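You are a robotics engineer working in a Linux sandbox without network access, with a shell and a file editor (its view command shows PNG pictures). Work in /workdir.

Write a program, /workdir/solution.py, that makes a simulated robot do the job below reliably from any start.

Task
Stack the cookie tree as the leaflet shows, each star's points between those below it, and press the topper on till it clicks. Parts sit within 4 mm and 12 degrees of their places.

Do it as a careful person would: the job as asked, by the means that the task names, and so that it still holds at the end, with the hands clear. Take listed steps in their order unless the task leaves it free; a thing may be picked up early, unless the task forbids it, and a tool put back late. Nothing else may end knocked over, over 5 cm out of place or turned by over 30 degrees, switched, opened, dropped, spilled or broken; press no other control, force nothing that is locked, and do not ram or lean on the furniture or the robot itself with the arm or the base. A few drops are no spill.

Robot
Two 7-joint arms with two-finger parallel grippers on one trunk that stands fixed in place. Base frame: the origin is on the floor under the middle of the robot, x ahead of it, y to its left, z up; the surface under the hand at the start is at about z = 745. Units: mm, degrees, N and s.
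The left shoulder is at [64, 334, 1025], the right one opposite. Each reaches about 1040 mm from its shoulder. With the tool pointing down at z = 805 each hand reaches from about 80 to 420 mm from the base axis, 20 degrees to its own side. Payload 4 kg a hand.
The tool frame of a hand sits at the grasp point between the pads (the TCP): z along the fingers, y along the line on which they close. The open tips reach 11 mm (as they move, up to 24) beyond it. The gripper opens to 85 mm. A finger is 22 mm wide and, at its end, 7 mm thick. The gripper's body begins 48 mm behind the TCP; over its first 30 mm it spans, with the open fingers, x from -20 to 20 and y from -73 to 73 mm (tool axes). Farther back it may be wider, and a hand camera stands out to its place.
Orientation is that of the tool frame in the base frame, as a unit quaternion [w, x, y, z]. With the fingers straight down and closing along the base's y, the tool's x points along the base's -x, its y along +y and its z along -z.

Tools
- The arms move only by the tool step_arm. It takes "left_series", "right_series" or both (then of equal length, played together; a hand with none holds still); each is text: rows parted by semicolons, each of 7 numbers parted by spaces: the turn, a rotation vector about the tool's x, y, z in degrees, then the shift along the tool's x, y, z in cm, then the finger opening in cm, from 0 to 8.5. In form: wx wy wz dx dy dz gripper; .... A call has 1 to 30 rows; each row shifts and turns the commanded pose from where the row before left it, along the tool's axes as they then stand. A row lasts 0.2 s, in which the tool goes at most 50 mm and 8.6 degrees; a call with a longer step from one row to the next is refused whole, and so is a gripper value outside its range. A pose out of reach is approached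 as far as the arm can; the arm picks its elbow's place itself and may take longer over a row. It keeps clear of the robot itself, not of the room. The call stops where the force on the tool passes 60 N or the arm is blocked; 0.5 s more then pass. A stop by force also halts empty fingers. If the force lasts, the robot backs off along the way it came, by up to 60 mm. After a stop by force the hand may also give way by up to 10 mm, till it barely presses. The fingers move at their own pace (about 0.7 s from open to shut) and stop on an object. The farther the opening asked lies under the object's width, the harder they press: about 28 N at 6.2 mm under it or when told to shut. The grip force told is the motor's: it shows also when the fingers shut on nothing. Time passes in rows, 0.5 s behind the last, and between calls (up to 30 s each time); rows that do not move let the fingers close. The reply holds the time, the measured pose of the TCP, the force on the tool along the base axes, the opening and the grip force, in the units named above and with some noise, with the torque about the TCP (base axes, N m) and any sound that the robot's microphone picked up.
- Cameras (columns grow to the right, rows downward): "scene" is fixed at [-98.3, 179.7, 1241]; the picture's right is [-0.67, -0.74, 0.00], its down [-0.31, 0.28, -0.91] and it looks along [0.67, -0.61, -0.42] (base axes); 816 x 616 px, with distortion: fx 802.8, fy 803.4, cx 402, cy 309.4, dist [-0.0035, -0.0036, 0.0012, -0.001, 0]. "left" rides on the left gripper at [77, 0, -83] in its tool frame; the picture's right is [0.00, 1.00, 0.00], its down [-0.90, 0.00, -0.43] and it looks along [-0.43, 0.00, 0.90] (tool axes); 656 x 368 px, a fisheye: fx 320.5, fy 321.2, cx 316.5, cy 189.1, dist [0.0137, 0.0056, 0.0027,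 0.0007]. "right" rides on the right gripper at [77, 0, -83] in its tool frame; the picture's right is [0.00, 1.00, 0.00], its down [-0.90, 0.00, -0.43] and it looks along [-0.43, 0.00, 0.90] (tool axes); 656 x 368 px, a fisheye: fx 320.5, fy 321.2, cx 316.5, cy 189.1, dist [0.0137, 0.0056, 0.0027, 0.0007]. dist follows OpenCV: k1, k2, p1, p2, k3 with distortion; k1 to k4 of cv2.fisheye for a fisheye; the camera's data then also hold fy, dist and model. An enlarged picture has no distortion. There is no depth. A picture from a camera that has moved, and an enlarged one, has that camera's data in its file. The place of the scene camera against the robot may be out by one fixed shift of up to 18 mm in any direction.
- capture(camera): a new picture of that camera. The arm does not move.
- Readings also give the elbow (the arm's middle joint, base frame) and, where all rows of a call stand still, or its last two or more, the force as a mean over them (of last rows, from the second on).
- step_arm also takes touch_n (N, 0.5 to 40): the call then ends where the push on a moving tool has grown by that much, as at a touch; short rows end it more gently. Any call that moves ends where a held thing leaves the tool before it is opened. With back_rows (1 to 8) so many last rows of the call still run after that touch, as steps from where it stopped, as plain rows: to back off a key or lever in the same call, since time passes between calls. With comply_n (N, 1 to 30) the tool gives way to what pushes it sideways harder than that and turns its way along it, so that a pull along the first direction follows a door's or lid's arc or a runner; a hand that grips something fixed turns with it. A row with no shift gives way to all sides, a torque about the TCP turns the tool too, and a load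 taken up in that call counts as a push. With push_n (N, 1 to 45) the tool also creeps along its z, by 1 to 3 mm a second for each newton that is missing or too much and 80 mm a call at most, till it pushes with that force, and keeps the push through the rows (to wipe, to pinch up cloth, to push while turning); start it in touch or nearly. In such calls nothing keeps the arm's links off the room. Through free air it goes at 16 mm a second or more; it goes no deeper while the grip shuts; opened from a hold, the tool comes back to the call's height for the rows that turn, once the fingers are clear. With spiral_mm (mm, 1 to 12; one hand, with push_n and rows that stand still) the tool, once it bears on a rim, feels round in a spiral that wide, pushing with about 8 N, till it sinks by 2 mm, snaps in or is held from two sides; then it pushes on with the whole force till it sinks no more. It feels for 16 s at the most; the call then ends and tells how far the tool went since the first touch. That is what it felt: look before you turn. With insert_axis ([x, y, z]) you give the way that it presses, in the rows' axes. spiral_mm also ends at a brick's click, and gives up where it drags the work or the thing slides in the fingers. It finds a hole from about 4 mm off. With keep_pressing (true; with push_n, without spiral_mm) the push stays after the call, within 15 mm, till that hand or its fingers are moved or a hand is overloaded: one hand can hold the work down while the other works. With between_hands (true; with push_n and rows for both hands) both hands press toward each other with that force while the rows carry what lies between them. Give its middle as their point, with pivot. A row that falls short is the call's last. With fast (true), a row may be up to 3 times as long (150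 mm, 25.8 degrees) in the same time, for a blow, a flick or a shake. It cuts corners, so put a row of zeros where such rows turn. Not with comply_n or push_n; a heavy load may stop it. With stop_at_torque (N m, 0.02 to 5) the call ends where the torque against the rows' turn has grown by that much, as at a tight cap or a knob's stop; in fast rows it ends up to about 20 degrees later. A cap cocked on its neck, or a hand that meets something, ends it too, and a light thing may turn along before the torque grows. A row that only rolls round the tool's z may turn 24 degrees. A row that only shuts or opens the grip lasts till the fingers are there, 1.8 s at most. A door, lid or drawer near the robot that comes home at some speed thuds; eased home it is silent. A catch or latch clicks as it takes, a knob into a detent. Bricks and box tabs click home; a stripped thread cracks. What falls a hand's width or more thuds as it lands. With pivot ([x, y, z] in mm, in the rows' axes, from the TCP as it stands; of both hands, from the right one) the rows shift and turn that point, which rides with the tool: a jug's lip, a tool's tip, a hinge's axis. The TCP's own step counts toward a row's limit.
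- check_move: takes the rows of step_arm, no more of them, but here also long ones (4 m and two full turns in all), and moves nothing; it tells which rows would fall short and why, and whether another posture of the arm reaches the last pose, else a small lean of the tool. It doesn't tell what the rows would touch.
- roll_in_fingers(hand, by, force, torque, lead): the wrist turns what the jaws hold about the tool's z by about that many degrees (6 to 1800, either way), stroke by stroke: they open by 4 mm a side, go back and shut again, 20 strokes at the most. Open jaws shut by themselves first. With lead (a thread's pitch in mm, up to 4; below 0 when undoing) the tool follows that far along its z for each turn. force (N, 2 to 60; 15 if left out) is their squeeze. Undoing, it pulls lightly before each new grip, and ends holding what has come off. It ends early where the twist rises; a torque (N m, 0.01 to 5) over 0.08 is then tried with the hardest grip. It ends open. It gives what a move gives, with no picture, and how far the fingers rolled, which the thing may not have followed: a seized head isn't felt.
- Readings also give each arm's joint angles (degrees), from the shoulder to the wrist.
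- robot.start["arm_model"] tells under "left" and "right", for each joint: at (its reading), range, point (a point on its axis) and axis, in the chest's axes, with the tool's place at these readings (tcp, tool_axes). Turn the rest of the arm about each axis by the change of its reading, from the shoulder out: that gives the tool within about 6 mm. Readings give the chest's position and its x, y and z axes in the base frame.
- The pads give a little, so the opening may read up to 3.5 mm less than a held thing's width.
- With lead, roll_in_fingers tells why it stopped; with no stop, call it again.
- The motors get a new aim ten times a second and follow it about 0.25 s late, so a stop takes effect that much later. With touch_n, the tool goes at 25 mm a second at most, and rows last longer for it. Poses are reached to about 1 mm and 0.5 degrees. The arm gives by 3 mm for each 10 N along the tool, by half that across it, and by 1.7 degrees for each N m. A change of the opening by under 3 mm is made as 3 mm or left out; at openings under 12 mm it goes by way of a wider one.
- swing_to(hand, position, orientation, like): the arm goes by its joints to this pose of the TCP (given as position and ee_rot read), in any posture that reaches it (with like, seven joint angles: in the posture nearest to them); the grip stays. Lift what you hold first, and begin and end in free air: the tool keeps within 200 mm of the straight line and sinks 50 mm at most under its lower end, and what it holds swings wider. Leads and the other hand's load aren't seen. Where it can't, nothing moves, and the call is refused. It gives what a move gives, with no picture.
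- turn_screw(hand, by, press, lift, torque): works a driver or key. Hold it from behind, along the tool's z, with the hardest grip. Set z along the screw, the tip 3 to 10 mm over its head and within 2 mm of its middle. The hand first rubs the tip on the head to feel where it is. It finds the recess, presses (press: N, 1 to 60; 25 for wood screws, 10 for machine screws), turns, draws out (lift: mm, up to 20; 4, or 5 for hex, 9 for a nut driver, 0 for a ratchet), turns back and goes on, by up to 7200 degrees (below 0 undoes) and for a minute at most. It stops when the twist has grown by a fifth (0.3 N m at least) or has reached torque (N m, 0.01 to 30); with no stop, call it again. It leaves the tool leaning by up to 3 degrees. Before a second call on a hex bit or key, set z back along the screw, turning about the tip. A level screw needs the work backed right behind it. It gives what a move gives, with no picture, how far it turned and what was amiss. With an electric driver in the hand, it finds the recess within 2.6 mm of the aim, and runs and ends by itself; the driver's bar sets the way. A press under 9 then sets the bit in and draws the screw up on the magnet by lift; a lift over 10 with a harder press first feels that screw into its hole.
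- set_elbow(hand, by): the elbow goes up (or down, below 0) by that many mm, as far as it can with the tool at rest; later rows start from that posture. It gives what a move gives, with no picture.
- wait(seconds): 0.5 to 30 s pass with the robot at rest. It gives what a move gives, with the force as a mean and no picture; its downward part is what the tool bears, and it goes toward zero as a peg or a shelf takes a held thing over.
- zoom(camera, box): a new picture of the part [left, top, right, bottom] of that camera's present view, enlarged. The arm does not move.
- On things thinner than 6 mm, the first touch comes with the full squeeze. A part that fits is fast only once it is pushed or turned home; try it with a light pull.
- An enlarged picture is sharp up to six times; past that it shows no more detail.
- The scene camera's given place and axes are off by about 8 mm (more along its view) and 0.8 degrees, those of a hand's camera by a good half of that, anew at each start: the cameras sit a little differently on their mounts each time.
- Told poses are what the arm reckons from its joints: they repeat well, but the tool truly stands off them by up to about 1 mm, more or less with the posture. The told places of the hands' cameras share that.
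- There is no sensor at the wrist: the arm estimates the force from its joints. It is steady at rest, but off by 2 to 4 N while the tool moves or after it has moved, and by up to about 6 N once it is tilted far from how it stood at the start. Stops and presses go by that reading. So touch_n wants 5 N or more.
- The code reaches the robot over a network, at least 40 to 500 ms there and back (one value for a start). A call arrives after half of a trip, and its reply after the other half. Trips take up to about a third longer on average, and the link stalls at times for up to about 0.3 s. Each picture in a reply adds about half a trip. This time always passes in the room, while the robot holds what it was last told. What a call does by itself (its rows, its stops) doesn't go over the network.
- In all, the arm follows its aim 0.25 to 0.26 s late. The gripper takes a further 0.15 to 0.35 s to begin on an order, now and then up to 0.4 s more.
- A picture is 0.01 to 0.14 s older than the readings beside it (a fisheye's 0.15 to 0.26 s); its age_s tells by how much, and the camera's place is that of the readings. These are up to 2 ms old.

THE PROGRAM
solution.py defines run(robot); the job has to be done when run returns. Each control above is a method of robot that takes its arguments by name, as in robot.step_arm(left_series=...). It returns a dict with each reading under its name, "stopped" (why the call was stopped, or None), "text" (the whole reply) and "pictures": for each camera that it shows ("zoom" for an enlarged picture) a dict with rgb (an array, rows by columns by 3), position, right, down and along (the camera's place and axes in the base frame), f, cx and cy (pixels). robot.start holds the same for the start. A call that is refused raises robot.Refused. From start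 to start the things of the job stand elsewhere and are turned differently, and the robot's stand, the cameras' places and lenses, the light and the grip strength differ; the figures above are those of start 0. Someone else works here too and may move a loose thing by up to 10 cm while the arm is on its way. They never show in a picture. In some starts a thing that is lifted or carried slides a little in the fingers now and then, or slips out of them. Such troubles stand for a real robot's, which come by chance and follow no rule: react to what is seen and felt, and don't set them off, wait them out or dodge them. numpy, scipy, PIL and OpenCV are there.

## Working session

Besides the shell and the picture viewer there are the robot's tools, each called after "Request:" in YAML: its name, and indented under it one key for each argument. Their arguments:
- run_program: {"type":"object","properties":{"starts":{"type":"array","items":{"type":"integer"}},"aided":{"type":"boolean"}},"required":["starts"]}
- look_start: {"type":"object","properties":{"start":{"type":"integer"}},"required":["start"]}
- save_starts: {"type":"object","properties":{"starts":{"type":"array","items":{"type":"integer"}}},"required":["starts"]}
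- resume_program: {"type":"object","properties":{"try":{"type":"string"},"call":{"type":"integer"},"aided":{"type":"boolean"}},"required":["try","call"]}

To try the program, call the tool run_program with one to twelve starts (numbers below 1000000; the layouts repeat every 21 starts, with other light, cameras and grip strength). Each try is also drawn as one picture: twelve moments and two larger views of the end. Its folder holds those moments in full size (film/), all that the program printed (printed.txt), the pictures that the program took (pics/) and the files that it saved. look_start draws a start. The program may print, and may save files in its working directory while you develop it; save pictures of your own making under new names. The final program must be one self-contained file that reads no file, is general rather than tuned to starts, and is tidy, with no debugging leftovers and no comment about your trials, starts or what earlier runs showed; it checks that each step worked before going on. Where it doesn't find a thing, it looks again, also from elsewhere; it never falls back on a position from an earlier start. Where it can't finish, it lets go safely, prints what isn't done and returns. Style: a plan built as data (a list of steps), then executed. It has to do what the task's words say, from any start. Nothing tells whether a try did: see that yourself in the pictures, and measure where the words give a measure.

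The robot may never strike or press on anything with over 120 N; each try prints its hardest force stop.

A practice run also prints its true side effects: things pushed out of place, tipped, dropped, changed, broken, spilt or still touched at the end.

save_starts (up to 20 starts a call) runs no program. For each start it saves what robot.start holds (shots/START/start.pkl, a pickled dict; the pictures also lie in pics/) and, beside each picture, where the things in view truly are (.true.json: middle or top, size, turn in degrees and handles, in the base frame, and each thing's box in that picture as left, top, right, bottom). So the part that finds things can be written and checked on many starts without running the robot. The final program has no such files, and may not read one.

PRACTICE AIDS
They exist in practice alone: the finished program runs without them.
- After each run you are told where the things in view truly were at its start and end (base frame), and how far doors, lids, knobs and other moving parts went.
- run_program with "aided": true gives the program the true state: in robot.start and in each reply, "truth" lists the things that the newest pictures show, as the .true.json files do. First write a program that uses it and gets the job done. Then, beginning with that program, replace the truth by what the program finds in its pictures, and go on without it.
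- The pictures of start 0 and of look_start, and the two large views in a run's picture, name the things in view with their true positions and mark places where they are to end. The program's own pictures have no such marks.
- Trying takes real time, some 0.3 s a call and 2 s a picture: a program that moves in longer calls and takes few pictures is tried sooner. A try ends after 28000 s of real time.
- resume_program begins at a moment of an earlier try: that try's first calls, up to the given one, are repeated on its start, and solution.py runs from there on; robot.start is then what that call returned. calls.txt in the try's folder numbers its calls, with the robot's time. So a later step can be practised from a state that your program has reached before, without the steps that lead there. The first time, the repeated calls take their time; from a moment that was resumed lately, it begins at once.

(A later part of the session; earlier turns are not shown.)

```bash
cd /workdir && cat src/g_job.py
```

```text
# ---------------------------------------------------------------- the job

PARKED = pose((350, 330, 1100), pointing(0, 0))
HIGH_AND_NEAR = pose((370, -450, 1100), pointing(45, 0))
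SURVEY = [pose(position, pointing(azimuth, tilt)) for position, azimuth, tilt in (
    ((370, -450, 1020), 5, 0), ((370, -790, 1020), 0, 0), ((580, -760, 1040), 0, 18),
    ((610, -450, 1040), 10, 15), ((590, -110, 1040), 35, 15), ((380, -120, 1020), 50, 0))]
NEAR_EDGE = [pose(position, pointing(azimuth, -12)) for position, azimuth in (((330, -260, 1020), 48), ((330, -700, 1020), 0))]
CALIBRATION = [(40, (0, 0, 130)), (40, (10, 55, 70)), (40, (10, -55, 70)), (40, (50, 0, 70)),
               (130, (20, 0, 80)), (220, (20, 0, 80))]
SEARCHES = [(STARS, green_spots), ([TOPPER], gold_spots), *[([kind], odd_spots) for kind in (MINT, *STARS)]]


class Job:
    def __init__(self, robot):
        self.left, self.arm = Arm(robot, 'left'), Arm(robot, 'right')
        self.camera, self.scene = Camera(self.arm), Scene()
        self.hold = self.overview = None
        self.surveys, self.tried, self.blanks, self.clicked = 0, [], {}, False

    # ---- getting about

    def body(self):
        """Points of the hand and of what it holds, in the tool frame."""
        return np.vstack([hand_points(self.arm.grip), *(self.hold.solids if self.hold else [])])

    def route(self, goal):
        """The ways up, across and down to the goal; with a detour if the wrist needs one.

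        The way across leads above the dowel. Far out it is only as high as the arm gets, or as the things below need.
        """
        start, relief, body = self.arm.aim, self.scene.relief(15), self.body()
        near = apart(start, goal) < 130 and abs(swing_between(start, goal)) < 15
        stride, twist = (25, 6) if self.hold else (40, 8)
        for knots in ([start, goal], [start, eased(start), eased(goal), goal]):
            steps = through([lifted(knot, TABLE if near else SAFE_HEIGHT + 20) for knot in knots], stride, twist)
            floors = maximum_filter1d([step[2, 3] - relief.room(placed(step, body)) + 10 for step in steps], 3)
            droop = max(step[2, 3] - placed(step, body)[:, 2].min() for step in steps)
            height = max(floors.max(), droop + (TABLE if near else SAFE_HEIGHT))
            steps = [raised(lifted(step, height), floor) for step, floor in zip(steps, floors)]
            if near or max(map(strain, steps)) <= max(1, strain(steps[0]), strain(steps[-1])):
                break
        across = [step for leg in zip(steps, steps[1:]) for step in way(*leg, stride=1.2 * stride, twist=twist + .5)]
        return way(start, steps[0], stride=stride), across, way(steps[-1], goal, stride=20)

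    def cross(self, goal):
        """Goes up and across to the goal, and gives the way down that remains."""
        up, across, down = self.route(goal)
        self.arm.move(*up, up[-1], *across)
        return down if apart(across[-1], goal) > .5 else []

    def unwind(self):
        """Takes the hand as high above the table as it gets, and there swings the arm into its usual posture."""
        up, across, _ = self.route(HIGH_AND_NEAR)
        if self.arm.follow(up + across):
            self.arm.follow(way(self.arm.aim, raised(self.arm.aim, HIGH_AND_NEAR[2, 3])))
        self.arm.swing(HIGH_AND_NEAR)

    def travel(self, goal):
        if self.arm.astray:
            self.unwind()
        down = self.cross(goal)
        if self.arm.astray:
            self.unwind()
            down = self.cross(goal)
        if down:
            self.arm.move(*down, touch_n=8)

    def can_reach(self, goal):
        return self.arm.reaches([step for leg in self.route(goal) for step in leg])

    def rise(self):
        lowest = placed(self.arm.aim, self.body())[:, 2].min()
        self.arm.follow(way(self.arm.aim, shifted(self.arm.aim, UP * max(0, SAFE_HEIGHT + 20 - lowest)), stride=12))

    def park_left_arm(self):
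        above = raised(self.left.aim, 1060)
        self.left.move(*way(self.left.aim, above), *way(above, PARKED))

    # ---- finding the things

    def survey(self):
        """Wide pictures of the table, which show the fixtures.

        Later ones are taken from slightly other places and take in the near edge, where a part may have rolled.
        """
        again = self.surveys > 0
        offset, views = heading(130 * self.surveys) * 25 * again, []
        self.surveys += 1
        for hand in SURVEY + NEAR_EDGE * again:
            self.travel(shifted(hand, offset))
            views.append(self.camera.capture())
        self.find_fixtures(views)
        return views

    def find_fixtures(self, views):
        scene = self.scene
        stand, leaflet = find_stand(views, scene.tip if scene.tree else None), find_leaflet(views)
        if scene.tip is None and min(stand.support, leaflet.support) < .25:
            raise Trouble('the stand or the leaflet was not found')
        if leaflet.support >= .25:
            scene.leaflet = leaflet.frame
        if stand.support >= .25 and not (scene.tree and apart(stand.frame, pose(scene.tip)) < 12):
            scene.move_tree(stand.frame[:3, 3])
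        scene.boards = [board.frame for board in find_boards(views) if board.support > .25]

    def calibrate_camera(self):
        """Looks at the giant star from six sides to learn how the camera sits on the hand.

        That takes the star to lie on its riser. If it does not, the dowel's height shows by how much.
        """
        views, giant = self.survey(), STARS[0]
        spots = green_spots(views, self.scene.solids(), giant.radius)
        if not spots:
            raise Trouble('no star was found')
        middle, close_ups = spots[0] - UP * 11, []
        self.scene.loose = [Part(giant, pose(middle))]
        for azimuth, offset in CALIBRATION:
            azimuth += bearing(middle - SHOULDER)
            hand = pose(placed(upright(middle + UP * 5, azimuth), offset), pointing(azimuth, 0))
            self.travel(shifted(hand, UP * max(0, 15 - self.scene.relief(30).room(placed(hand, self.body())))))
            close_ups.append(self.camera.zoom(middle + circle(giant.radius, 11, 12), 18))
        self.scene.loose = []
        correction = calibrate(giant, middle, close_ups)
        if correction is None:
            raise Trouble('the pictures of the giant star do not agree')
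        self.correct_camera(correction, views)
        error = self.sight_dowel(self.vantage(self.scene.tip))[0][2] - TIP_HEIGHT
        if abs(error) > 2.5:
            self.correct_camera(shifted(correction, self.camera.told_mount[2, :3] * error), views)

    def correct_camera(self, correction, views):
        self.camera.correction, self.overview = correction, views
        for view in views:
            view.camera = view.told @ correction
        self.find_fixtures(views)

    def novelty(self, azimuth):
        """Favours another side after each fresh survey, so that a retry does not repeat what failed."""
        return np.cos(np.radians(azimuth - 110 * self.surveys)) * (self.surveys > 1)

    def vantage(self, point):
        """A pose of the hand above everything that shows the point well."""
        relief, body, options = self.scene.relief(45), self.body(), []
        for azimuth, tilt in grid(range(20, 350, 25), (0, 15, 30)):
            hand = self.camera.facing(point, pointing(azimuth + bearing(point - SHOULDER), tilt), 100)
            sight = placed(hand, self.camera.eye) - point
            hand = shifted(hand, sight * max(.9, (SAFE_HEIGHT + 1 - placed(hand, body)[:, 2].min()) / sight[2]))
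            eye = placed(hand, self.camera.eye)
            effort = max(strain(shifted(hand, hand[:3, 1] * side)) for side in (-35, 35))
            if effort < 1 and relief.room(placed(hand, body)) > 15:
                hidden = relief.hides(point + unit(eye - point) * 70, eye)
                detour = abs(swing_between(self.arm.aim, hand)) / 150
                options.append((effort + tilt / 18 + detour + 5 * hidden - self.novelty(azimuth), hand))
        return min(options, key=lambda option: option[0], default=(0, None))[1]

    def pair_of_views(self, hand, points, margin):
        """Enlarged pictures of the points from both sides of this pose of the hand."""
        if hand is None:
            raise Trouble('the camera cannot get there')
        views = []
        for place in sorted((shifted(hand, hand[:3, 1] * side) for side in (-35, 35)), key=lambda place: apart(place, self.arm.aim)):
            self.travel(place)
            views.append(self.camera.zoom(points, margin))
        return views

    def inspect(self, ground, kinds):
        """Looks closely at a spot, and gives the part that lies on it if it is of one of the kinds."""
        size = max(kind.radius for kind in kinds)
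        hand = self.vantage(ground + UP * size / 2)
        if hand is None:
            return None
        return identify(kinds, ground, self.pair_of_views(hand, ground + lathed((size, 0), (size / 2, 1.6 * size)), 22))

    def map_table(self):
        """Finds all loose parts. Those that still show where they were need no second look."""
        scene, views = self.scene, self.overview or self.survey()
        known, scene.loose, self.overview = scene.loose, [], None
        for kinds, spots_in in SEARCHES:
            if not scene.missing(kinds):
                continue
            masks = scene.solids() + (scene.risers if spots_in is odd_spots else [])
            spots, misses_left = spots_in(views, masks, max(kind.radius for kind in kinds))[:15], 4
            blanks = self.blanks.setdefault((spots_in, kinds[0]), [])
            for part in known:
                if part.kind in scene.missing(kinds) and any(length((part.middle - spot)[:2]) < 14 for spot in spots):
                    scene.add(part)
            for spot in sorted(spots, key=lambda spot: sum(length(spot - blank) < 20 for blank in blanks) // 2):
                taken = any(length((part.middle - spot)[:2]) < part.kind.radius + 5 for part in scene.loose)
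                if scene.missing(kinds) and misses_left and not taken:
                    part = self.inspect(np.append(spot[:2], scene.relief(1).under(spot[None])), scene.missing(kinds))
                    if part:
                        scene.add(part)
                    else:
                        misses_left -= 1
                        blanks.append(spot)

    def find_parts(self):
        for _ in range(2):
            if self.scene.missing(STACK):
                self.map_table()

    def find_again(self, level):
        """Looks for the part of this level on the dowel, where it may have slid down, and then on the table."""
        scene, kind = self.scene, STACK[level]
        seat = scene.seat(kind, 0)
        part = self.inspect(seat[:3, 3] - UP * kind.foot, [kind]) if scene.missing([kind]) else None
        if part is None or apart(part.frame, seat) > 5 or lean(part.frame) > 8:
            self.map_table()
        elif kind is MINT or self.clicked or kind in STARS and abs(wrap(yaw_of(part.frame) - scene.seat_yaws(kind)[0], 60)) < 5:
            scene.tree.append(Part(kind, scene.seat(kind, yaw_of(part.frame))))
        else:
            scene.loose.append(part)

    def look_at(self, kind, frame, margin):
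        return self.camera.zoom(Part(kind, frame).points, margin)

    def follow_up(self, kind, frame, views, reach):
        """The pose of a part that the newest of the views must show near `frame`."""
        shape = kind.seen_as(frame, *[view.eye for view in views])
        fit = refine(shape, slide(shape, frame, views[-1], reach).frame, views, [2, 2, 1.5, 2, 2, 4], reaches=FAR)
        if fit.support < (CLEAR_SIGHT if shape is kind.shape else FAIR_SIGHT):
            raise Trouble(f'the {kind.name} is not where it was')
        return settled(shape, fit, views).frame

    def sight_dowel(self, hand):
        """The dowel's tip as seen from beside this pose of the hand, and the line of sight to it."""
        tip, shown = self.scene.tip, min(40, DOWEL_LENGTH - self.scene.stacked_height - 4)
        views = self.pair_of_views(hand, tip - np.outer([0, shown], UP), 16)
        guesses = [pose(tip + offset) for offset in sorted(grid(*[range(-16, 17, 4)] * 2, [0]), key=length)]
        fit = locate(Dowel(shown), guesses, views, 3, tilt=0)
        if fit.support < CLEAR_SIGHT:
            raise Trouble('the dowel is not where it was')
        return fit.frame[:3, 3], fit.frame[:3, 3] - (views[0].eye + views[1].eye) / 2

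    def find_dowel(self, hand):
        tip, sight = self.sight_dowel(hand)
        if abs(tip[2] - TIP_HEIGHT) > 4:
            raise Trouble('the tip of the dowel was not found')
        self.scene.move_tree(tip + sight / sight[2] * (TIP_HEIGHT - tip[2]) / 2)

    # ---- taking a part

    def choose_grasp(self, kind):
        for _, part, frame, grip in grasps(self.scene, kind, self.camera.eye, self.tried)[:12]:
            self.tried.append(frame @ grip.hand)
            if self.can_reach(frame @ grip.hand):
                return part, frame, grip
        if any(self.push_clear(part) for part in self.scene.loose if part.kind is kind):
            raise Trouble(f'the {kind.name} had to be pushed into the open')
        raise Trouble(f'no {kind.name} was found that the hand can take')

    def push_clear(self, part):
        """Pushes the part toward open ground with the shut fingers, and tells whether there was a way to."""
        for _, hand, shift in shoves(self.scene, part)[:12]:
            if self.can_reach(hand):
                self.arm.grip = 0
                self.travel(hand)
                self.scene.loose.remove(part)
                self.arm.feel(shifted(hand, shift), force=9, stride=5)
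                return True
        return False

    def pick(self, kind):
        part, frame, grip = self.choose_grasp(kind)
        self.arm.grip = grip.width + FINGER_GAP
        hand, relief = frame @ grip.hand, self.scene.relief(15)
        self.scene.loose.remove(part)
        self.travel(max((shifted(hand, UP * HOVER + hand[:3, 1] * side) for side in (-30, 30, 0)),
                        key=lambda place: min(relief.room(placed(place, self.body())), 20) - strain(place) + apart(place, hand)))
        views = [self.look_at(kind, frame, 14)]
        frame = self.follow_up(kind, frame, views, 10)
        self.arm.glide(shifted(frame @ grip.hand, UP * HOVER))
        if self.arm.feel(shifted(frame @ grip.hand, UP * 6), force=6):
            raise Trouble(f'the hand met something on its way to the {kind.name}')
        views.append(self.look_at(kind, frame, 8))
        frame = self.follow_up(kind, frame, views, 4)
        self.arm.feel(frame @ grip.hand, force=6, stride=3)
        self.arm.clasp(grip)
        self.hold = Hold(kind, inverse(self.arm.hand) @ frame, grip)
        self.gauge(frame)
        self.arm.glide(shifted(self.arm.aim, UP * 20), stride=7)
        self.check_hold()
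        self.tried = []

    def gauge(self, frame):
        """Learns how the grip deforms the part, while it still lies where it was measured."""
        hold, view = self.hold, self.look_at(self.hold.kind, frame, 8)
        spread = [.3, 1, .3, .5, .5, 2] if lean(frame) < 1 else [.7, 1, .7, 3, 3, 3]
        fit = refine(hold.kind.seen_as(frame, view.eye), frame, [view], spread, view.hand[:3, :3], (3, *FAR), give=(3, 3, 4))
        if fit.support > FAIR_SIGHT:
            hold.frame, hold.stretch = inverse(view.hand) @ fit.frame, fit.stretch

    def lost_hold(self):
        return self.arm.force < SLACK or abs(self.arm.opening - self.hold.grip.width) > 4.5

    def check_hold(self):
        """Measures how the part sits in the fingers now, and gives its pose."""
        hold, kind = self.hold, self.hold.kind
        if self.lost_hold():
            raise Trouble(f'the {kind.name} is not in the fingers')
        view = self.look_at(kind, self.arm.hand @ hold.frame, 12)
        expected = view.hand @ hold.frame

        def fitted(guess, spread, reaches):
            shape = kind.seen_as(guess, view.eye)
            return refine(shape, guess, [view], spread, view.hand[:3, :3], reaches, hold.stretch, (0, 0, 0))

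        fit = fitted(expected, [1, 1, 1, 1, 1.5, 1], NEAR)
        if fit.support < .68:
            pads = view.hand @ pose(UP * (finger_reach(hold.grip.width) - 8))
            pivoted = [pads @ pose(axes=turn(Y * angle)) @ inverse(pads) @ expected for angle in range(-50, 51, 5)]
            slid = [slide(kind.seen_as(guess, view.eye), guess, view, 10, level=False) for guess in pivoted]
            other = best(fitted(guess.frame, [3, 2, 3, 2, 6, 2], FAR) for guess in sorted(slid, key=lambda fit: fit.support)[-5:])
            fit = other if other.support > fit.support + .15 else fit
        if fit.support < FAIR_SIGHT:
            raise Trouble(f'the {kind.name} has moved too far in the fingers')
        if apart(fit.frame, expected) > 1.2 or lean(inverse(expected) @ fit.frame) > 2:
            hold.frame = inverse(view.hand) @ fit.frame
        return view.hand @ hold.frame

    # ---- putting it on the tree

    def over(self, seat, height):
        """The hand's pose that holds the part in line with its seat, its underside so high above the tip."""
        position = self.scene.tip + UP * (height + self.hold.kind.foot)
        return pose(position, seat[:3, :3]) @ inverse(self.hold.frame)

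    def lookout(self, seat):
        """The pose over the seat from which the dowel is measured."""
        low = self.over(seat, 20)
        return lifted(low, low[2, 3] + 40)

    def height_of(self, frame):
        return frame[2, 3] - self.hold.kind.foot - self.scene.tip[2]

    def put_on_dowel(self, lower):
        """Lines the part up over the dowel and has it lowered, afresh if it shifts or catches. Gives its seat."""
        hold = self.hold
        for _ in range(4):
            placings = Planner(self.scene).placings(hold.kind, hold.grip, hold.frame)
            seat = next((seat for _, seat in placings if self.can_reach(self.lookout(seat))), None)
            if seat is None or hold.kind.seen_as(hold.frame, self.camera.eye) is not hold.kind.shape:
                raise Trouble(f'the {hold.kind.name} cannot go on the dowel as it is held')
            self.find_dowel(self.lookout(seat))
            if self.line_up(seat) and lower(seat):
                return seat
            self.rise()
            self.check_hold()
        raise Trouble(f'the {hold.kind.name} does not go down the dowel')

    def line_up(self, seat):
        """Brings the part to just above the tip, and tells whether there is still room for the hand below."""
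        self.check_hold()
        self.arm.glide(self.over(seat, 18))
        self.arm.home_in(self.over(seat, 10))
        self.check_hold()
        self.arm.home_in(self.over(seat, 3))
        return Planner(self.scene).cost(seat @ inverse(self.hold.frame), self.hold.grip) < np.inf

    def thread(self, seat):
        """Lowers the part down the dowel in stages, and tells whether it got to its seat."""
        bottom = self.scene.stacked_height + .5 - DOWEL_LENGTH
        for height in [*np.linspace(-13, bottom, int((-13 - bottom) / 60) + 2), bottom]:
            self.arm.feel(self.over(seat, height), force=6, stride=4)
            now = self.check_hold()
            if self.height_of(now) < bottom + 2 and lean(now) < 8:
                return True
            if self.height_of(now) > -10 or lean(now) > 6:
                return False
        return False

    def press_home(self, seat):
        """Presses the topper on, and tells whether it clicked or, failing that, withstands a light pull."""
        self.arm.sounds = ''
        self.arm.feel(self.over(seat, -16), force=6, stride=2)
        now = self.check_hold()
        if self.height_of(now) > -9 or lean(now) > 6:
            return False
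        for force in (24, 32):
            if not self.clicked:
                self.arm.press(force)
                self.clicked = 'snap' in self.arm.sounds or 'click' in self.arm.sounds
        self.clicked = self.clicked or self.arm.feel(shifted(self.arm.aim, UP * 5), force=5, stride=1)
        return self.clicked

    def release(self):
        self.arm.set_grip(max(self.hold.grip.width, self.arm.opening) + FINGER_GAP)
        self.hold = None
        self.arm.glide(shifted(self.arm.aim, UP * 12 - self.arm.aim[:3, 2] * 25), stride=10)

    def confirm_seated(self, kind, yaw):
        seat = self.scene.seat(kind, yaw)
        view = self.look_at(kind, seat, 10)
        fit = refine(kind.shape, slide(kind.shape, seat, view, 3).frame, [view], [1, 1, 1, 1, 1, 5])
        askew = kind in STARS and abs(wrap(yaw_of(fit.frame) - yaw)) > 5
        if fit.support < FAIR_SIGHT or apart(fit.frame, seat) > 4 or lean(fit.frame) > 6 or askew:
            raise Trouble(f'the {kind.name} is not on its seat')
        self.scene.tree.append(Part(kind, self.scene.seat(kind, yaw_of(fit.frame))))

    def stack(self, level):
        kind = STACK[level]
        if len(self.scene.tree) == level:
            self.pick(kind)
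            seat = self.put_on_dowel(self.press_home if kind is TOPPER else self.thread)
            self.release()
            self.confirm_seated(kind, yaw_of(seat))

    def top_off(self, level):
        if not self.clicked:
            self.true_up()
        self.stack(level)

    # ---- after trouble

    def true_up(self):
        """Looks the tree over and turns back, from the bottom up, any star that has been knocked askew."""
        tree, seen = self.scene.tree, copy(self.scene)
        points = np.vstack([part.points for part in tree])
        for _ in range(len(STARS) + 2):
            seen.tree = as_seen(tree, self.pair_of_views(self.vantage(tree[4].middle), points, 6))
            errors = [(star, wrap(yaw_of(part.frame) - yaw_of(star.frame), 60)) for part, star in zip(tree, seen.tree)]
            askew = [(star, angle) for star, angle in errors if abs(angle) > 5]
            if not askew:
                return
            self.turn_star(seen, *askew[0])
        raise Trouble('the stars do not stay as they are turned')

    def turn_star(self, scene, star, angle):
        """Takes a star of the tree by the very ends of two points, clear of those above, and turns it about the dowel."""
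        planner, kind, options = Planner(scene, without=star), star.kind, []
        for frame, grip, out in product(star.frame @ kind.turns, kind.grips[:2], (0, 5, 10)):
            arc = [frame @ upright((0, 0, 0), yaw) @ grip.hand @ pose(X * out) for yaw in np.linspace(0, angle, 15)]
            options.append((grip.cost + planner.cost(arc[0], grip) + planner.cost(arc[-1], grip), arc, frame, grip))
        for _, arc, frame, grip in ranked(options)[:12]:
            if self.can_reach(arc[0]):
                self.arm.grip = grip.width + FINGER_GAP
                self.travel(arc[0])
                self.arm.clasp(grip)
                self.hold = Hold(kind, inverse(self.arm.hand) @ frame, grip)
                self.arm.follow(arc + arc[-1:], touch_n=12)
                return self.release()
        raise Trouble(f'the {kind.name} is askew, and there is no room to turn it')

    def set_down(self):
        """Lays what the hand holds on a free and level patch, each time turned somewhat differently."""
        hold, scene, options = self.hold, self.scene, []
        planner, path = Planner(scene), laying(hold)
        for spot in scene.free_spots(hold.kind.radius):
            for azimuth in range(0, 360, 30):
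                hands = [upright(spot, azimuth) @ step for step in path]
                cost = planner.cost(hands[0], hold.grip) + planner.cost(hands[-1], hold.grip)
                options.append((cost + awkwardness(spot) - 3 * self.novelty(azimuth), hands))
        hands = next((hands for _, hands in ranked(options)[:12] if self.can_reach(hands[0])), None)
        if hands is None:
            raise Trouble(f'there is no room to lay the {hold.kind.name} down')
        self.travel(shifted(hands[0], UP * 30))
        self.arm.feel(hands[0], force=6, stride=4)
        self.arm.follow([shifted(self.arm.aim, (hand - hands[0])[:3, 3]) for hand in hands], touch_n=12)
        self.release()

    def free_hand(self):
        """Brings the hand, empty and open, above everything."""
        if self.hold and (self.clicked or self.lost_hold()):
            self.release()
        self.rise()
        if self.hold:
            self.set_down()
            self.rise()
        self.arm.set_grip(WIDE_OPEN)

    def clear_hands(self):
        self.free_hand()
        self.travel(SURVEY[0])


# ---------------------------------------------------------------- the plan

Step = namedtuple('Step', 'what action arguments before_retry', defaults=[(), None])

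PLAN = [
    Step('park the left arm', Job.park_left_arm),
    Step('calibrate the camera', Job.calibrate_camera),
    Step('find the parts', Job.find_parts),
    *[Step(f'put on part {level + 1}, the {kind.name}', Job.stack, (level,), Job.find_again) for level, kind in enumerate(STACK[:-1])],
    Step('true up the stars and press the topper on', Job.top_off, (len(STACK) - 1,), Job.find_again),
    Step('clear the hands', Job.clear_hands),
]
TRIES = 14


def carry_out(job, step, troubles):
    for attempt in range(TRIES):
        try:
            if attempt:
                job.free_hand()
                if step.before_retry:
                    step.before_retry(job, *step.arguments)
            step.action(job, *step.arguments)
            return True
        except troubles as trouble:
            print(f'{step.what}: {trouble}')
    return False


def run(robot):
    job, troubles = Job(robot), (Trouble, robot.Refused, ValueError, cv2.error)
    for number, step in enumerate(PLAN):
        if not carry_out(job, step, troubles):
            carry_out(job, PLAN[-1], troubles)
            print('Not done:', '; '.join(step.what for step in PLAN[number:-1]))
            return
    print('The cookie tree is done.')
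```

```bash
cd /workdir && sed -i 's/^PARKED = pose((350, 330, 1100), pointing(0, 0))/PARKED = pose((550, 300, 1060), pointing(0, 0))/' src/g_job.py && grep -n "^PARKED" src/g_job.py && ./build.sh final && rm -rf src_v24 && cp -r src src_v24 && cat dev/t76.py | head -60
```

```text
3:PARKED = pose((550, 300, 1060), pointing(0, 0))
1833 solution.py
exec(open('/workdir/dev/lib2.py').read())
import re
cams={}
for f in glob.glob('runs/*/pics/000_scene.json'): cams[int(f.split('_start')[1].split('/')[0])]=np.array(json.load(open(f))['position'])
starts=[]
for f in glob.glob('shots/*/start.pkl'):
    d=pickle.load(open(f,'rb')); cams[int(f.split('/')[1])]=np.array(d['pictures']['scene']['position']); starts.append((np.array(d['left_position']),np.array(d['left_elbow']),cams[int(f.split('/')[1])],d['left_ee_rot']))
C=np.array(list(cams.values())); S=np.array([60,335,1025.])
def links(tcp):
    w=tcp+UP*309.5-S; span=length(w); a=unit(w); c=min(1,(420**2+span**2-314**2)/(2*420*span))
    e=420*(c*a+np.sqrt(1-c*c)*unit(UP-a*a[2])); return S+e,S+w,span
def clear(tcp):
    e,w,_=links(tcp); P=np.vstack([np.linspace(S,e,30),np.linspace(e,w,30),np.linspace(w,tcp,30)])
    return length(C[:,None]-P,axis=2).min(1)
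print('elbow model err',np.round([links(p)[0]-e for p,e,_,_ in starts[:8]]))
print('start clearance',sorted(int(clear(p)[np.argmin(length(C-c,axis=1))]) for p,e,c,_ in starts)[:10])
print('rots',{tuple(np.round(r,1)) for *_,r in starts})
for tcp in [(350,330,1100)]+[(x,y,z) for x in (450,550,640) for y in (180,240,300) for z in (950,1060)]:
    c=np.sort(clear(np.array(tcp,float))); print(tcp,int(links(np.array(tcp,float))[2]),c[:10].round())
# how far left does the right hand get
pts=[]
for f in glob.glob('runs/0[23]*/views.pkl'):
    for i,h,*_ in pickle.load(open(f,'rb')):
        if h[1,3]>-120:
            P=placed(h,hand_points(85.)[::7]); pts.append(P[P[:,1].argmax()])
pts=np.array(pts); print(len(pts)); print(pts[np.argsort(-pts[:,1])][:25].round())
```

Request:
run_program:
  starts: [210,211,212,213,214,215,216,217,218,219]

```text
start 210: the program ran to its end; ended at 941 s after 499 calls; force stops 0; side effects: none; picture: runs/035_start210/film.png
truly, at the start (base frame, mm): marble cookie stand middle [621.0, -436.0, 832.0], turned 2.0 degrees; giant star cookie middle [572.0, -190.0, 766.0], turned -90.0 degrees; ring mint middle [514.0, -390.0, 751.0], turned 92.0 degrees; large star cookie middle [572.0, -680.0, 766.0], turned -77.0 degrees; ring mint middle [449.0, -482.0, 751.0], turned 142.0 degrees; broad star cookie middle [694.0, -245.0, 766.0], turned -64.0 degrees; ring mint middle [472.0, -24.0, 751.0], turned 108.0 degrees; medium star cookie middle [694.0, -625.0, 766.0], turned -51.0 degrees; ring mint middle [554.0, -862.0, 751.0], turned -73.0 degrees; small star cookie middle [687.0, -130.0, 766.0], turned -38.0 degrees; ring mint middle [379.0, -664.0, 751.0], turned 99.0 degrees; tiny star cookie middle [687.0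, -740.0, 766.0], turned -25.0 degrees; ring mint middle [798.0, -780.0, 751.0], turned -16.0 degrees; gold sugar topper middle [532.0, -790.0, 781.0], turned -90.0 degrees; dark cooling board middle [627.0, -675.0, 753.0], turned -90.0 degrees; pale cooling board middle [627.0, -195.0, 753.0], turned -90.0 degrees
truly, at the end (base frame, mm): marble cookie stand middle [621.0, -436.0, 832.0], turned 2.0 degrees; giant star cookie middle [621.0, -435.0, 772.0], turned -87.0 degrees; ring mint middle [621.0, -435.0, 852.0], turned 120.0 degrees; large star cookie middle [620.0, -436.0, 795.0], turned -57.0 degrees; ring mint middle [621.0, -435.0, 829.0], turned 101.0 degrees; broad star cookie middle [621.0, -436.0, 818.0], turned -87.0 degrees; ring mint middle [620.0, -436.0, 784.0], turned 22.0 degrees; medium star cookie middle [621.0, -436.0, 841.0], turned -56.0 degrees; ring mint middle [621.0, -436.0, 875.0], turned -36.0 degrees; small star cookie middle [621.0, -435.0, 864.0], turned -27.0 degrees; ring mint middle [620.0, -437.0, 807.0], turned 121.0 degrees; tiny star cookie middle [621.0, -435.0, 887.0], turned 64.0 degrees; ring mint middle [620.0, -435.0, 898.0], turned 61.0 degrees; gold sugar topper middle [621.0, -436.0, 932.0], turned -148.0 degrees; dark cooling board middle [627.0, -675.0, 753.0], turned -90.0 degrees
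The cookie tree is done.

start 211: the program ran to its end; ended at 1163 s after 631 calls; force stops 0; side effects: none; picture: runs/035_start211/film.png
truly, at the start (base frame, mm): marble cookie stand middle [506.0, -446.0, 832.0], turned -177.0 degrees; giant star cookie middle [572.0, -190.0, 766.0], turned -90.0 degrees; ring mint middle [647.0, -392.0, 751.0], turned 50.0 degrees; large star cookie middle [525.0, -727.0, 766.0], turned -66.0 degrees; ring mint middle [663.0, -336.0, 758.0], turned -2.0 degrees; broad star cookie middle [694.0, -245.0, 766.0], turned -64.0 degrees; ring mint middle [488.0, -13.0, 751.0], turned 111.0 degrees; medium star cookie middle [635.0, -650.0, 766.0], turned -40.0 degrees; ring mint middle [541.0, -619.0, 761.0], turned -126.0 degrees; small star cookie middle [687.0, -130.0, 766.0], turned -38.0 degrees; ring mint middle [712.0, -376.0, 751.0], turned 131.0 degrees; tiny star cookie middle [649.0, -764.0, 766.0], turned -14.0 degrees; ring mint middle [720.0, -463.0, 751.0], turned 69.0 degrees; gold sugar topper middle [495.0, -864.0, 781.0], turned 50.0 degrees; dark cooling board middle [578.0, -712.0, 753.0], turned -79.0 degrees; pale cooling board middle [627.0, -195.0, 753.0], turned -90.0 degrees
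truly, at the end (base frame, mm): marble cookie stand middle [506.0, -447.0, 832.0], turned -177.0 degrees; giant star cookie middle [507.0, -446.0, 772.0], turned -150.0 degrees; ring mint middle [506.0, -447.0, 807.0], turned 37.0 degrees; large star cookie middle [506.0, -446.0, 795.0], turned 0.0 degrees; ring mint middle [506.0, -447.0, 898.0], turned 128.0 degrees; broad star cookie middle [507.0, -447.0, 818.0], turned -88.0 degrees; ring mint middle [507.0, -446.0, 852.0], turned 58.0 degrees; medium star cookie middle [507.0, -446.0, 841.0], turned 61.0 degrees; ring mint middle [506.0, -447.0, 829.0], turned -138.0 degrees; small star cookie middle [506.0, -446.0, 864.0], turned -29.0 degrees; ring mint middle [506.0, -447.0, 875.0], turned 98.0 degrees; tiny star cookie middle [506.0, -447.0, 887.0], turned 61.0 degrees; ring mint middle [507.0, -447.0, 784.0], turned 111.0 degrees; gold sugar topper middle [506.0, -447.0, 932.0], turned 30.0 degrees; dark cooling board middle [578.0, -712.0, 753.0], turned -79.0 degrees
put on part 2, the mint: stopped in row 11 (right hand): the held thing left the tool; the commanded pose is now the measured one
put on part 7, the medium star: stopped in row 7 (right hand): the held thing left the tool; the commanded pose is now the measured one
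put on part 9, the small star: stopped in row 5 (right hand): the held thing left the tool; the commanded pose is now the measured one
The cookie tree is done.

start 212: the program ran to its end; ended at 1048 s after 578 calls; force stops 0; side effects: none; picture: runs/035_start212/film.png
truly, at the start (base frame, mm): marble cookie stand middle [588.0, -423.0, 832.0], turned -88.0 degrees; giant star cookie middle [576.0, -191.0, 766.0], turned -90.0 degrees; ring mint middle [393.0, -224.0, 751.0], turned 169.0 degrees; large star cookie middle [486.0, -681.0, 766.0], turned -77.0 degrees; ring mint middle [470.0, -382.0, 751.0], turned 46.0 degrees; broad star cookie middle [697.0, -246.0, 766.0], turned -64.0 degrees; ring mint middle [794.0, -22.0, 751.0], turned 144.0 degrees; medium star cookie middle [608.0, -626.0, 766.0], turned -51.0 degrees; ring mint middle [452.0, -479.0, 751.0], turned -138.0 degrees; small star cookie middle [691.0, -131.0, 766.0], turned -38.0 degrees; ring mint middle [708.0, -475.0, 751.0], turned -52.0 degrees; tiny star cookie middle [601.0, -741.0, 766.0], turned -25.0 degrees; ring mint middle [648.0, -805.0, 761.0], turned -160.0 degrees; gold sugar topper middle [438.0, -803.0, 781.0], turned -77.0 degrees; dark cooling board middle [541.0, -676.0, 753.0], turned -90.0 degrees
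truly, at the end (base frame, mm): marble cookie stand middle [588.0, -423.0, 832.0], turned -88.0 degrees; giant star cookie middle [588.0, -423.0, 772.0], turned -91.0 degrees; ring mint middle [589.0, -423.0, 852.0], turned 109.0 degrees; large star cookie middle [588.0, -424.0, 795.0], turned 0.0 degrees; ring mint middle [588.0, -423.0, 875.0], turned 16.0 degrees; broad star cookie middle [588.0, -423.0, 818.0], turned -90.0 degrees; ring mint middle [588.0, -424.0, 784.0], turned -177.0 degrees; medium star cookie middle [589.0, -424.0, 841.0], turned -60.0 degrees; ring mint middle [588.0, -423.0, 829.0], turned 177.0 degrees; small star cookie middle [588.0, -423.0, 864.0], turned -30.0 degrees; ring mint middle [588.0, -423.0, 898.0], turned -54.0 degrees; tiny star cookie middle [589.0, -423.0, 887.0], turned 0.0 degrees; ring mint middle [588.0, -423.0, 807.0], turned -91.0 degrees; gold sugar topper middle [588.0, -423.0, 932.0], turned -92.0 degrees; dark cooling board middle [541.0, -676.0, 753.0], turned -90.0 degrees
put on part 3, the large star: the large star cannot go on the dowel as it is held
The cookie tree is done.

start 213: the program ran to its end; ended at 837 s after 514 calls; force stops 0; side effects: none; picture: runs/035_start213/film.png
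truly, at the start (base frame, mm): marble cookie stand middle [549.0, -434.0, 832.0], turned -96.0 degrees; giant star cookie middle [572.0, -190.0, 766.0], turned -90.0 degrees; ring mint middle [396.0, -404.0, 751.0], turned 100.0 degrees; large star cookie middle [572.0, -680.0, 766.0], turned -77.0 degrees; ring mint middle [449.0, -242.0, 751.0], turned -170.0 degrees; broad star cookie middle [694.0, -245.0, 766.0], turned -64.0 degrees; ring mint middle [488.0, -16.0, 751.0], turned -149.0 degrees; medium star cookie middle [694.0, -625.0, 766.0], turned -51.0 degrees; ring mint middle [399.0, -556.0, 751.0], turned 91.0 degrees; small star cookie middle [687.0, -130.0, 766.0], turned -38.0 degrees; ring mint middle [664.0, -503.0, 751.0], turned 7.0 degrees; tiny star cookie middle [687.0, -740.0, 766.0], turned -25.0 degrees; ring mint middle [622.0, -817.0, 757.0], turned -154.0 degrees; gold sugar topper middle [522.0, -785.0, 781.0], turned -173.0 degrees; dark cooling board middle [627.0, -675.0, 753.0], turned -90.0 degrees; pale cooling board middle [627.0, -195.0, 753.0], turned -90.0 degrees
truly, at the end (base frame, mm): marble cookie stand middle [549.0, -433.0, 832.0], turned -96.0 degrees; giant star cookie middle [550.0, -433.0, 772.0], turned -150.0 degrees; ring mint middle [549.0, -433.0, 875.0], turned 58.0 degrees; large star cookie middle [549.0, -433.0, 795.0], turned 1.0 degrees; ring mint middle [550.0, -433.0, 852.0], turned 159.0 degrees; broad star cookie middle [550.0, -432.0, 818.0], turned -89.0 degrees; ring mint middle [550.0, -433.0, 807.0], turned 159.0 degrees; medium star cookie middle [550.0, -433.0, 841.0], turned -59.0 degrees; ring mint middle [549.0, -434.0, 829.0], turned 51.0 degrees; small star cookie middle [550.0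, -433.0, 864.0], turned -31.0 degrees; ring mint middle [550.0, -433.0, 784.0], turned 46.0 degrees; tiny star cookie middle [550.0, -433.0, 887.0], turned 0.0 degrees; ring mint middle [550.0, -434.0, 898.0], turned -24.0 degrees; gold sugar topper middle [549.0, -433.0, 932.0], turned -150.0 degrees; dark cooling board middle [627.0, -675.0, 753.0], turned -90.0 degrees
The cookie tree is done.

start 214: the program ran to its end; ended at 1085 s after 551 calls; force stops 0; side effects: none; picture: runs/035_start214/film.png
truly, at the start (base frame, mm): marble cookie stand middle [562.0, -495.0, 832.0], turned -98.0 degrees; giant star cookie middle [572.0, -240.0, 766.0], turned -90.0 degrees; ring mint middle [442.0, -134.0, 751.0], turned 125.0 degrees; large star cookie middle [561.0, -764.0, 766.0], turned -76.0 degrees; ring mint middle [450.0, -346.0, 751.0], turned 0.0 degrees; broad star cookie middle [694.0, -295.0, 766.0], turned -64.0 degrees; ring mint middle [546.0, -135.0, 761.0], turned -98.0 degrees; medium star cookie middle [682.0, -707.0, 766.0], turned -50.0 degrees; ring mint middle [723.0, -429.0, 751.0], turned 126.0 degrees; small star cookie middle [687.0, -180.0, 766.0], turned -38.0 degrees; ring mint middle [448.0, -532.0, 751.0], turned 102.0 degrees; tiny star cookie middle [677.0, -822.0, 766.0], turned -24.0 degrees; ring mint middle [792.0, -751.0, 751.0], turned -69.0 degrees; gold sugar topper middle [522.0, -874.0, 781.0], turned -89.0 degrees; pale cooling board middle [627.0, -245.0, 753.0], turned -90.0 degrees
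truly, at the end (base frame, mm): marble cookie stand middle [562.0, -495.0, 832.0], turned -98.0 degrees; giant star cookie middle [562.0, -495.0, 772.0], turned -90.0 degrees; ring mint middle [562.0, -496.0, 852.0], turned 65.0 degrees; large star cookie middle [562.0, -496.0, 795.0], turned -60.0 degrees; ring mint middle [561.0, -496.0, 875.0], turned -62.0 degrees; broad star cookie middle [562.0, -495.0, 818.0], turned -30.0 degrees; ring mint middle [562.0, -496.0, 807.0], turned -142.0 degrees; medium star cookie middle [562.0, -496.0, 841.0], turned -60.0 degrees; ring mint middle [561.0, -495.0, 784.0], turned 109.0 degrees; small star cookie middle [562.0, -495.0, 864.0], turned -30.0 degrees; ring mint middle [561.0, -495.0, 829.0], turned 64.0 degrees; tiny star cookie middle [562.0, -496.0, 887.0], turned 0.0 degrees; ring mint middle [562.0, -495.0, 898.0], turned -4.0 degrees; gold sugar topper middle [562.0, -495.0, 932.0], turned -149.0 degrees; pale cooling board middle [627.0, -245.0, 753.0], turned -90.0 degrees
true up the stars and press the topper on: the topper cannot go on the dowel as it is held
The cookie tree is done.

start 215: the program ran to its end; ended at 832 s after 503 calls; force stops 0; side effects: none; picture: runs/035_start215/film.png
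truly, at the start (base frame, mm): marble cookie stand middle [623.0, -434.0, 832.0], turned -91.0 degrees; giant star cookie middle [532.0, -173.0, 766.0], turned -101.0 degrees; ring mint middle [376.0, -451.0, 751.0], turned 179.0 degrees; large star cookie middle [558.0, -686.0, 766.0], turned -77.0 degrees; ring mint middle [515.0, -490.0, 751.0], turned -6.0 degrees; broad star cookie middle [641.0, -250.0, 766.0], turned -75.0 degrees; ring mint middle [509.0, -29.0, 758.0], turned -17.0 degrees; medium star cookie middle [680.0, -631.0, 766.0], turned -51.0 degrees; ring mint middle [555.0, -565.0, 761.0], turned -149.0 degrees; small star cookie middle [656.0, -135.0, 766.0], turned -49.0 degrees; ring mint middle [754.0, -861.0, 751.0], turned -118.0 degrees; tiny star cookie middle [674.0, -746.0, 766.0], turned -25.0 degrees; ring mint middle [442.0, -831.0, 751.0], turned -110.0 degrees; gold sugar topper middle [519.0, -796.0, 781.0], turned -90.0 degrees; pale cooling board middle [585.0, -188.0, 753.0], turned -101.0 degrees
truly, at the end (base frame, mm): marble cookie stand middle [623.0, -434.0, 832.0], turned -91.0 degrees; giant star cookie middle [623.0, -433.0, 772.0], turned -149.0 degrees; ring mint middle [623.0, -433.0, 852.0], turned 154.0 degrees; large star cookie middle [623.0, -434.0, 795.0], turned -59.0 degrees; ring mint middle [623.0, -434.0, 829.0], turned -38.0 degrees; broad star cookie middle [623.0, -433.0, 818.0], turned 31.0 degrees; ring mint middle [623.0, -433.0, 875.0], turned -84.0 degrees; medium star cookie middle [623.0, -434.0, 841.0], turned 60.0 degrees; ring mint middle [623.0, -435.0, 807.0], turned -141.0 degrees; small star cookie middle [623.0, -433.0, 864.0], turned -30.0 degrees; ring mint middle [624.0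, -434.0, 898.0], turned -44.0 degrees; tiny star cookie middle [623.0, -434.0, 887.0], turned 0.0 degrees; ring mint middle [624.0, -435.0, 784.0], turned -87.0 degrees; gold sugar topper middle [623.0, -434.0, 932.0], turned -149.0 degrees; dark cooling board middle [613.0, -681.0, 753.0], turned -90.0 degrees; pale cooling board middle [585.0, -188.0, 753.0], turned -101.0 degrees
The cookie tree is done.

start 216: the program ran to its end; ended at 1326 s after 815 calls; force stops 0; side effects: none; picture: runs/035_start216/film.png
truly, at the start (base frame, mm): marble cookie stand middle [678.0, -444.0, 832.0], turned 176.0 degrees; giant star cookie middle [572.0, -190.0, 766.0], turned -90.0 degrees; ring mint middle [545.0, -392.0, 751.0], turned 115.0 degrees; large star cookie middle [572.0, -680.0, 766.0], turned -77.0 degrees; ring mint middle [389.0, -396.0, 751.0], turned 12.0 degrees; broad star cookie middle [694.0, -245.0, 766.0], turned -64.0 degrees; ring mint middle [732.0, -36.0, 751.0], turned -132.0 degrees; medium star cookie middle [694.0, -625.0, 766.0], turned -51.0 degrees; ring mint middle [533.0, -860.0, 751.0], turned 78.0 degrees; small star cookie middle [687.0, -130.0, 766.0], turned -38.0 degrees; ring mint middle [452.0, -467.0, 751.0], turned 133.0 degrees; tiny star cookie middle [687.0, -740.0, 766.0], turned -25.0 degrees; ring mint middle [670.0, -829.0, 751.0], turned -50.0 degrees; gold sugar topper middle [532.0, -790.0, 781.0], turned -90.0 degrees; pale cooling board middle [627.0, -195.0, 753.0], turned -90.0 degrees; dark cooling board middle [627.0, -675.0, 753.0], turned -90.0 degrees
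truly, at the end (base frame, mm): marble cookie stand middle [678.0, -444.0, 832.0], turned 176.0 degrees; giant star cookie middle [678.0, -443.0, 772.0], turned -150.0 degrees; ring mint middle [678.0, -444.0, 784.0], turned -51.0 degrees; large star cookie middle [678.0, -444.0, 795.0], turned 0.0 degrees; ring mint middle [678.0, -444.0, 829.0], turned -53.0 degrees; broad star cookie middle [677.0, -443.0, 818.0], turned -91.0 degrees; ring mint middle [678.0, -444.0, 898.0], turned -157.0 degrees; medium star cookie middle [678.0, -443.0, 841.0], turned -61.0 degrees; ring mint middle [678.0, -443.0, 852.0], turned 140.0 degrees; small star cookie middle [677.0, -443.0, 864.0], turned -32.0 degrees; ring mint middle [678.0, -445.0, 807.0], turned -16.0 degrees; tiny star cookie middle [678.0, -443.0, 887.0], turned -2.0 degrees; ring mint middle [678.0, -443.0, 875.0], turned 49.0 degrees; gold sugar topper middle [678.0, -444.0, 932.0], turned -151.0 degrees; dark cooling board middle [627.0, -675.0, 753.0], turned -90.0 degrees
put on part 3, the large star: the large star cannot go on the dowel as it is held
put on part 3, the large star: the large star cannot go on the dowel as it is held
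put on part 3, the large star: the large star cannot go on the dowel as it is held
put on part 3, the large star: the large star cannot go on the dowel as it is held
put on part 4, the mint: the mint is not where it was
The cookie tree is done.

start 217: the program ran to its end; ended at 1238 s after 636 calls; force stops 0; side effects: none; picture: runs/035_start217/film.png
truly, at the start (base frame, mm): marble cookie stand middle [550.0, -533.0, 832.0], turned -92.0 degrees; giant star cookie middle [552.0, -294.0, 766.0], turned -91.0 degrees; ring mint middle [692.0, -494.0, 751.0], turned -108.0 degrees; large star cookie middle [532.0, -820.0, 766.0], turned -88.0 degrees; ring mint middle [428.0, -622.0, 751.0], turned 124.0 degrees; broad star cookie middle [673.0, -351.0, 766.0], turned -65.0 degrees; ring mint middle [768.0, -126.0, 751.0], turned 3.0 degrees; medium star cookie middle [662.0, -790.0, 766.0], turned -62.0 degrees; ring mint middle [688.0, -580.0, 751.0], turned -86.0 degrees; small star cookie middle [668.0, -236.0, 766.0], turned -39.0 degrees; ring mint middle [675.0, -696.0, 756.0], turned -27.0 degrees; tiny star cookie middle [633.0, -901.0, 766.0], turned -36.0 degrees; ring mint middle [531.0, -704.0, 761.0], turned 83.0 degrees; gold sugar topper middle [455.0, -918.0, 781.0], turned 139.0 degrees; pale cooling board middle [607.0, -300.0, 753.0], turned -91.0 degrees
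truly, at the end (base frame, mm): marble cookie stand middle [550.0, -532.0, 832.0], turned -92.0 degrees; giant star cookie middle [550.0, -532.0, 772.0], turned -89.0 degrees; ring mint middle [550.0, -533.0, 898.0], turned 27.0 degrees; large star cookie middle [550.0, -533.0, 795.0], turned -119.0 degrees; ring mint middle [550.0, -532.0, 852.0], turned 129.0 degrees; broad star cookie middle [551.0, -532.0, 818.0], turned -29.0 degrees; ring mint middle [551.0, -532.0, 784.0], turned -11.0 degrees; medium star cookie middle [550.0, -532.0, 841.0], turned 60.0 degrees; ring mint middle [550.0, -533.0, 875.0], turned -107.0 degrees; small star cookie middle [551.0, -532.0, 864.0], turned -30.0 degrees; ring mint middle [550.0, -532.0, 807.0], turned -7.0 degrees; tiny star cookie middle [550.0, -532.0, 887.0], turned 119.0 degrees; ring mint middle [550.0, -532.0, 829.0], turned 83.0 degrees; gold sugar topper middle [550.0, -532.0, 932.0], turned -150.0 degrees; pale cooling board middle [607.0, -300.0, 753.0], turned -91.0 degrees
put on part 3, the large star: the large star cannot go on the dowel as it is held
put on part 3, the large star: the large star is not where it was
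The cookie tree is done.

start 218: the program ran to its end; ended at 1003 s after 592 calls; force stops 0; side effects: none; picture: runs/035_start218/film.png
truly, at the start (base frame, mm): marble cookie stand middle [620.0, -531.0, 832.0], turned -102.0 degrees; giant star cookie middle [511.0, -245.0, 766.0], turned -93.0 degrees; ring mint middle [739.0, -489.0, 751.0], turned -68.0 degrees; large star cookie middle [572.0, -780.0, 766.0], turned -77.0 degrees; ring mint middle [433.0, -474.0, 751.0], turned -140.0 degrees; broad star cookie middle [631.0, -306.0, 766.0], turned -67.0 degrees; ring mint middle [762.0, -251.0, 751.0], turned -122.0 degrees; medium star cookie middle [694.0, -725.0, 766.0], turned -51.0 degrees; ring mint middle [505.0, -514.0, 751.0], turned -167.0 degrees; small star cookie middle [629.0, -190.0, 766.0], turned -41.0 degrees; ring mint middle [454.0, -786.0, 751.0], turned 10.0 degrees; tiny star cookie middle [687.0, -840.0, 766.0], turned -25.0 degrees; ring mint middle [449.0, -562.0, 751.0], turned -160.0 degrees; gold sugar topper middle [532.0, -890.0, 781.0], turned -90.0 degrees; dark cooling board middle [627.0, -775.0, 753.0], turned -90.0 degrees; pale cooling board middle [566.0, -253.0, 753.0], turned -93.0 degrees
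truly, at the end (base frame, mm): marble cookie stand middle [620.0, -531.0, 832.0], turned -102.0 degrees; giant star cookie middle [619.0, -530.0, 772.0], turned -150.0 degrees; ring mint middle [619.0, -531.0, 898.0], turned 27.0 degrees; large star cookie middle [620.0, -532.0, 795.0], turned -60.0 degrees; ring mint middle [621.0, -531.0, 875.0], turned 175.0 degrees; broad star cookie middle [619.0, -531.0, 818.0], turned -90.0 degrees; ring mint middle [620.0, -532.0, 784.0], turned -128.0 degrees; medium star cookie middle [621.0, -530.0, 841.0], turned 0.0 degrees; ring mint middle [621.0, -531.0, 829.0], turned 179.0 degrees; small star cookie middle [620.0, -531.0, 864.0], turned -30.0 degrees; ring mint middle [620.0, -530.0, 807.0], turned 38.0 degrees; tiny star cookie middle [621.0, -531.0, 887.0], turned 59.0 degrees; ring mint middle [619.0, -532.0, 852.0], turned -145.0 degrees; gold sugar topper middle [620.0, -531.0, 932.0], turned 30.0 degrees; pale cooling board middle [566.0, -253.0, 753.0], turned -93.0 degrees
put on part 4, the mint: the mint is not where it was
true up the stars and press the topper on: the topper cannot go on the dowel as it is held
The cookie tree is done.

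start 219: the program ran to its end; ended at 719 s after 500 calls; force stops 0; side effects: none; picture: runs/035_start219/film.png
truly, at the start (base frame, mm): marble cookie stand middle [563.0, -485.0, 832.0], turned -89.0 degrees; giant star cookie middle [478.0, -217.0, 766.0], turned -72.0 degrees; ring mint middle [390.0, -566.0, 751.0], turned 1.0 degrees; large star cookie middle [572.0, -730.0, 766.0], turned -77.0 degrees; ring mint middle [418.0, -494.0, 751.0], turned -171.0 degrees; broad star cookie middle [611.0, -232.0, 766.0], turned -46.0 degrees; ring mint middle [456.0, -80.0, 758.0], turned -95.0 degrees; medium star cookie middle [694.0, -675.0, 766.0], turned -51.0 degrees; ring mint middle [718.0, -583.0, 757.0], turned -22.0 degrees; small star cookie middle [569.0, -125.0, 766.0], turned -20.0 degrees; ring mint middle [701.0, -453.0, 751.0], turned -160.0 degrees; tiny star cookie middle [687.0, -790.0, 766.0], turned -25.0 degrees; ring mint middle [556.0, -936.0, 751.0], turned -84.0 degrees; gold sugar topper middle [532.0, -840.0, 781.0], turned -90.0 degrees; pale cooling board middle [532.0, -205.0, 753.0], turned -72.0 degrees
truly, at the end (base frame, mm): marble cookie stand middle [563.0, -485.0, 832.0], turned -89.0 degrees; giant star cookie middle [564.0, -485.0, 772.0], turned -89.0 degrees; ring mint middle [563.0, -485.0, 807.0], turned 2.0 degrees; large star cookie middle [563.0, -485.0, 795.0], turned -59.0 degrees; ring mint middle [562.0, -485.0, 829.0], turned 144.0 degrees; broad star cookie middle [563.0, -485.0, 818.0], turned -89.0 degrees; ring mint middle [563.0, -485.0, 852.0], turned 98.0 degrees; medium star cookie middle [563.0, -484.0, 841.0], turned -59.0 degrees; ring mint middle [563.0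, -485.0, 898.0], turned -22.0 degrees; small star cookie middle [563.0, -484.0, 864.0], turned -30.0 degrees; ring mint middle [562.0, -486.0, 784.0], turned -176.0 degrees; tiny star cookie middle [564.0, -485.0, 887.0], turned 0.0 degrees; ring mint middle [563.0, -484.0, 875.0], turned -40.0 degrees; gold sugar topper middle [563.0, -485.0, 932.0], turned -149.0 degrees; pale cooling board middle [532.0, -205.0, 753.0], turned -72.0 degrees
The cookie tree is done.
```

```bash
cd /workdir && python3 dev/ends.py 035 && cat dev/ends.py && for d in runs/035_*; do echo == $d; ls $d | tr '\n' ' '; echo; grep -i -c "thud" $d/calls.txt; done; head -30 runs/035_start211/calls.txt
```

```text
import cv2,glob,sys,numpy as np
T=[]
for d in sorted(glob.glob(f'runs/{sys.argv[1]}_start*')):
    im=cv2.imread(sorted(glob.glob(d+'/film/11_*'))[0])[:,55:585]; im=cv2.resize(im,None,fx=.9,fy=.9,interpolation=cv2.INTER_AREA)
    cv2.putText(im,d.split('_')[-1],(5,20),0,.7,(255,255,255),2); T.append(im)
while len(T)%4: T.append(T[0]*0)
cv2.imwrite('/tmp/ends.png',np.vstack([np.hstack(T[i:i+4]) for i in range(0,len(T),4)]))
== runs/035_start210
calls.txt film film.png pics printed.txt solution.py 
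0
== runs/035_start211
calls.txt film film.png pics printed.txt solution.py 
0
== runs/035_start212
calls.txt film film.png pics printed.txt solution.py 
0
== runs/035_start213
calls.txt film film.png pics printed.txt solution.py 
0
== runs/035_start214
calls.txt film film.png pics printed.txt solution.py 
0
== runs/035_start215
calls.txt film film.png pics printed.txt solution.py 
0
== runs/035_start216
calls.txt film film.png pics printed.txt solution.py 
0
== runs/035_start217
calls.txt film film.png pics printed.txt solution.py 
0
== runs/035_start218
calls.txt film film.png pics printed.txt solution.py 
0
== runs/035_start219
calls.txt film film.png pics printed.txt solution.py 
0
1 3.0 s step_arm
2 5.7 s step_arm
3 6.0 s capture
4 9.6 s step_arm
5 9.9 s capture
6 12.8 s step_arm
7 13.2 s capture
8 16.4 s step_arm
9 16.8 s capture
10 20.3 s step_arm
11 20.6 s capture
12 23.4 s step_arm
13 23.8 s capture
14 30.0 s step_arm
15 33.6 s step_arm
16 33.9 s zoom
17 36.1 s step_arm
18 36.4 s zoom
19 38.8 s step_arm
20 39.1 s zoom
21 41.1 s step_arm
22 41.4 s zoom
23 46.1 s step_arm
24 51.6 s step_arm
25 51.9 s zoom
26 56.4 s step_arm
27 61.9 s step_arm
28 62.3 s zoom
29 72.2 s step_arm
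30 72.5 s zoom
```

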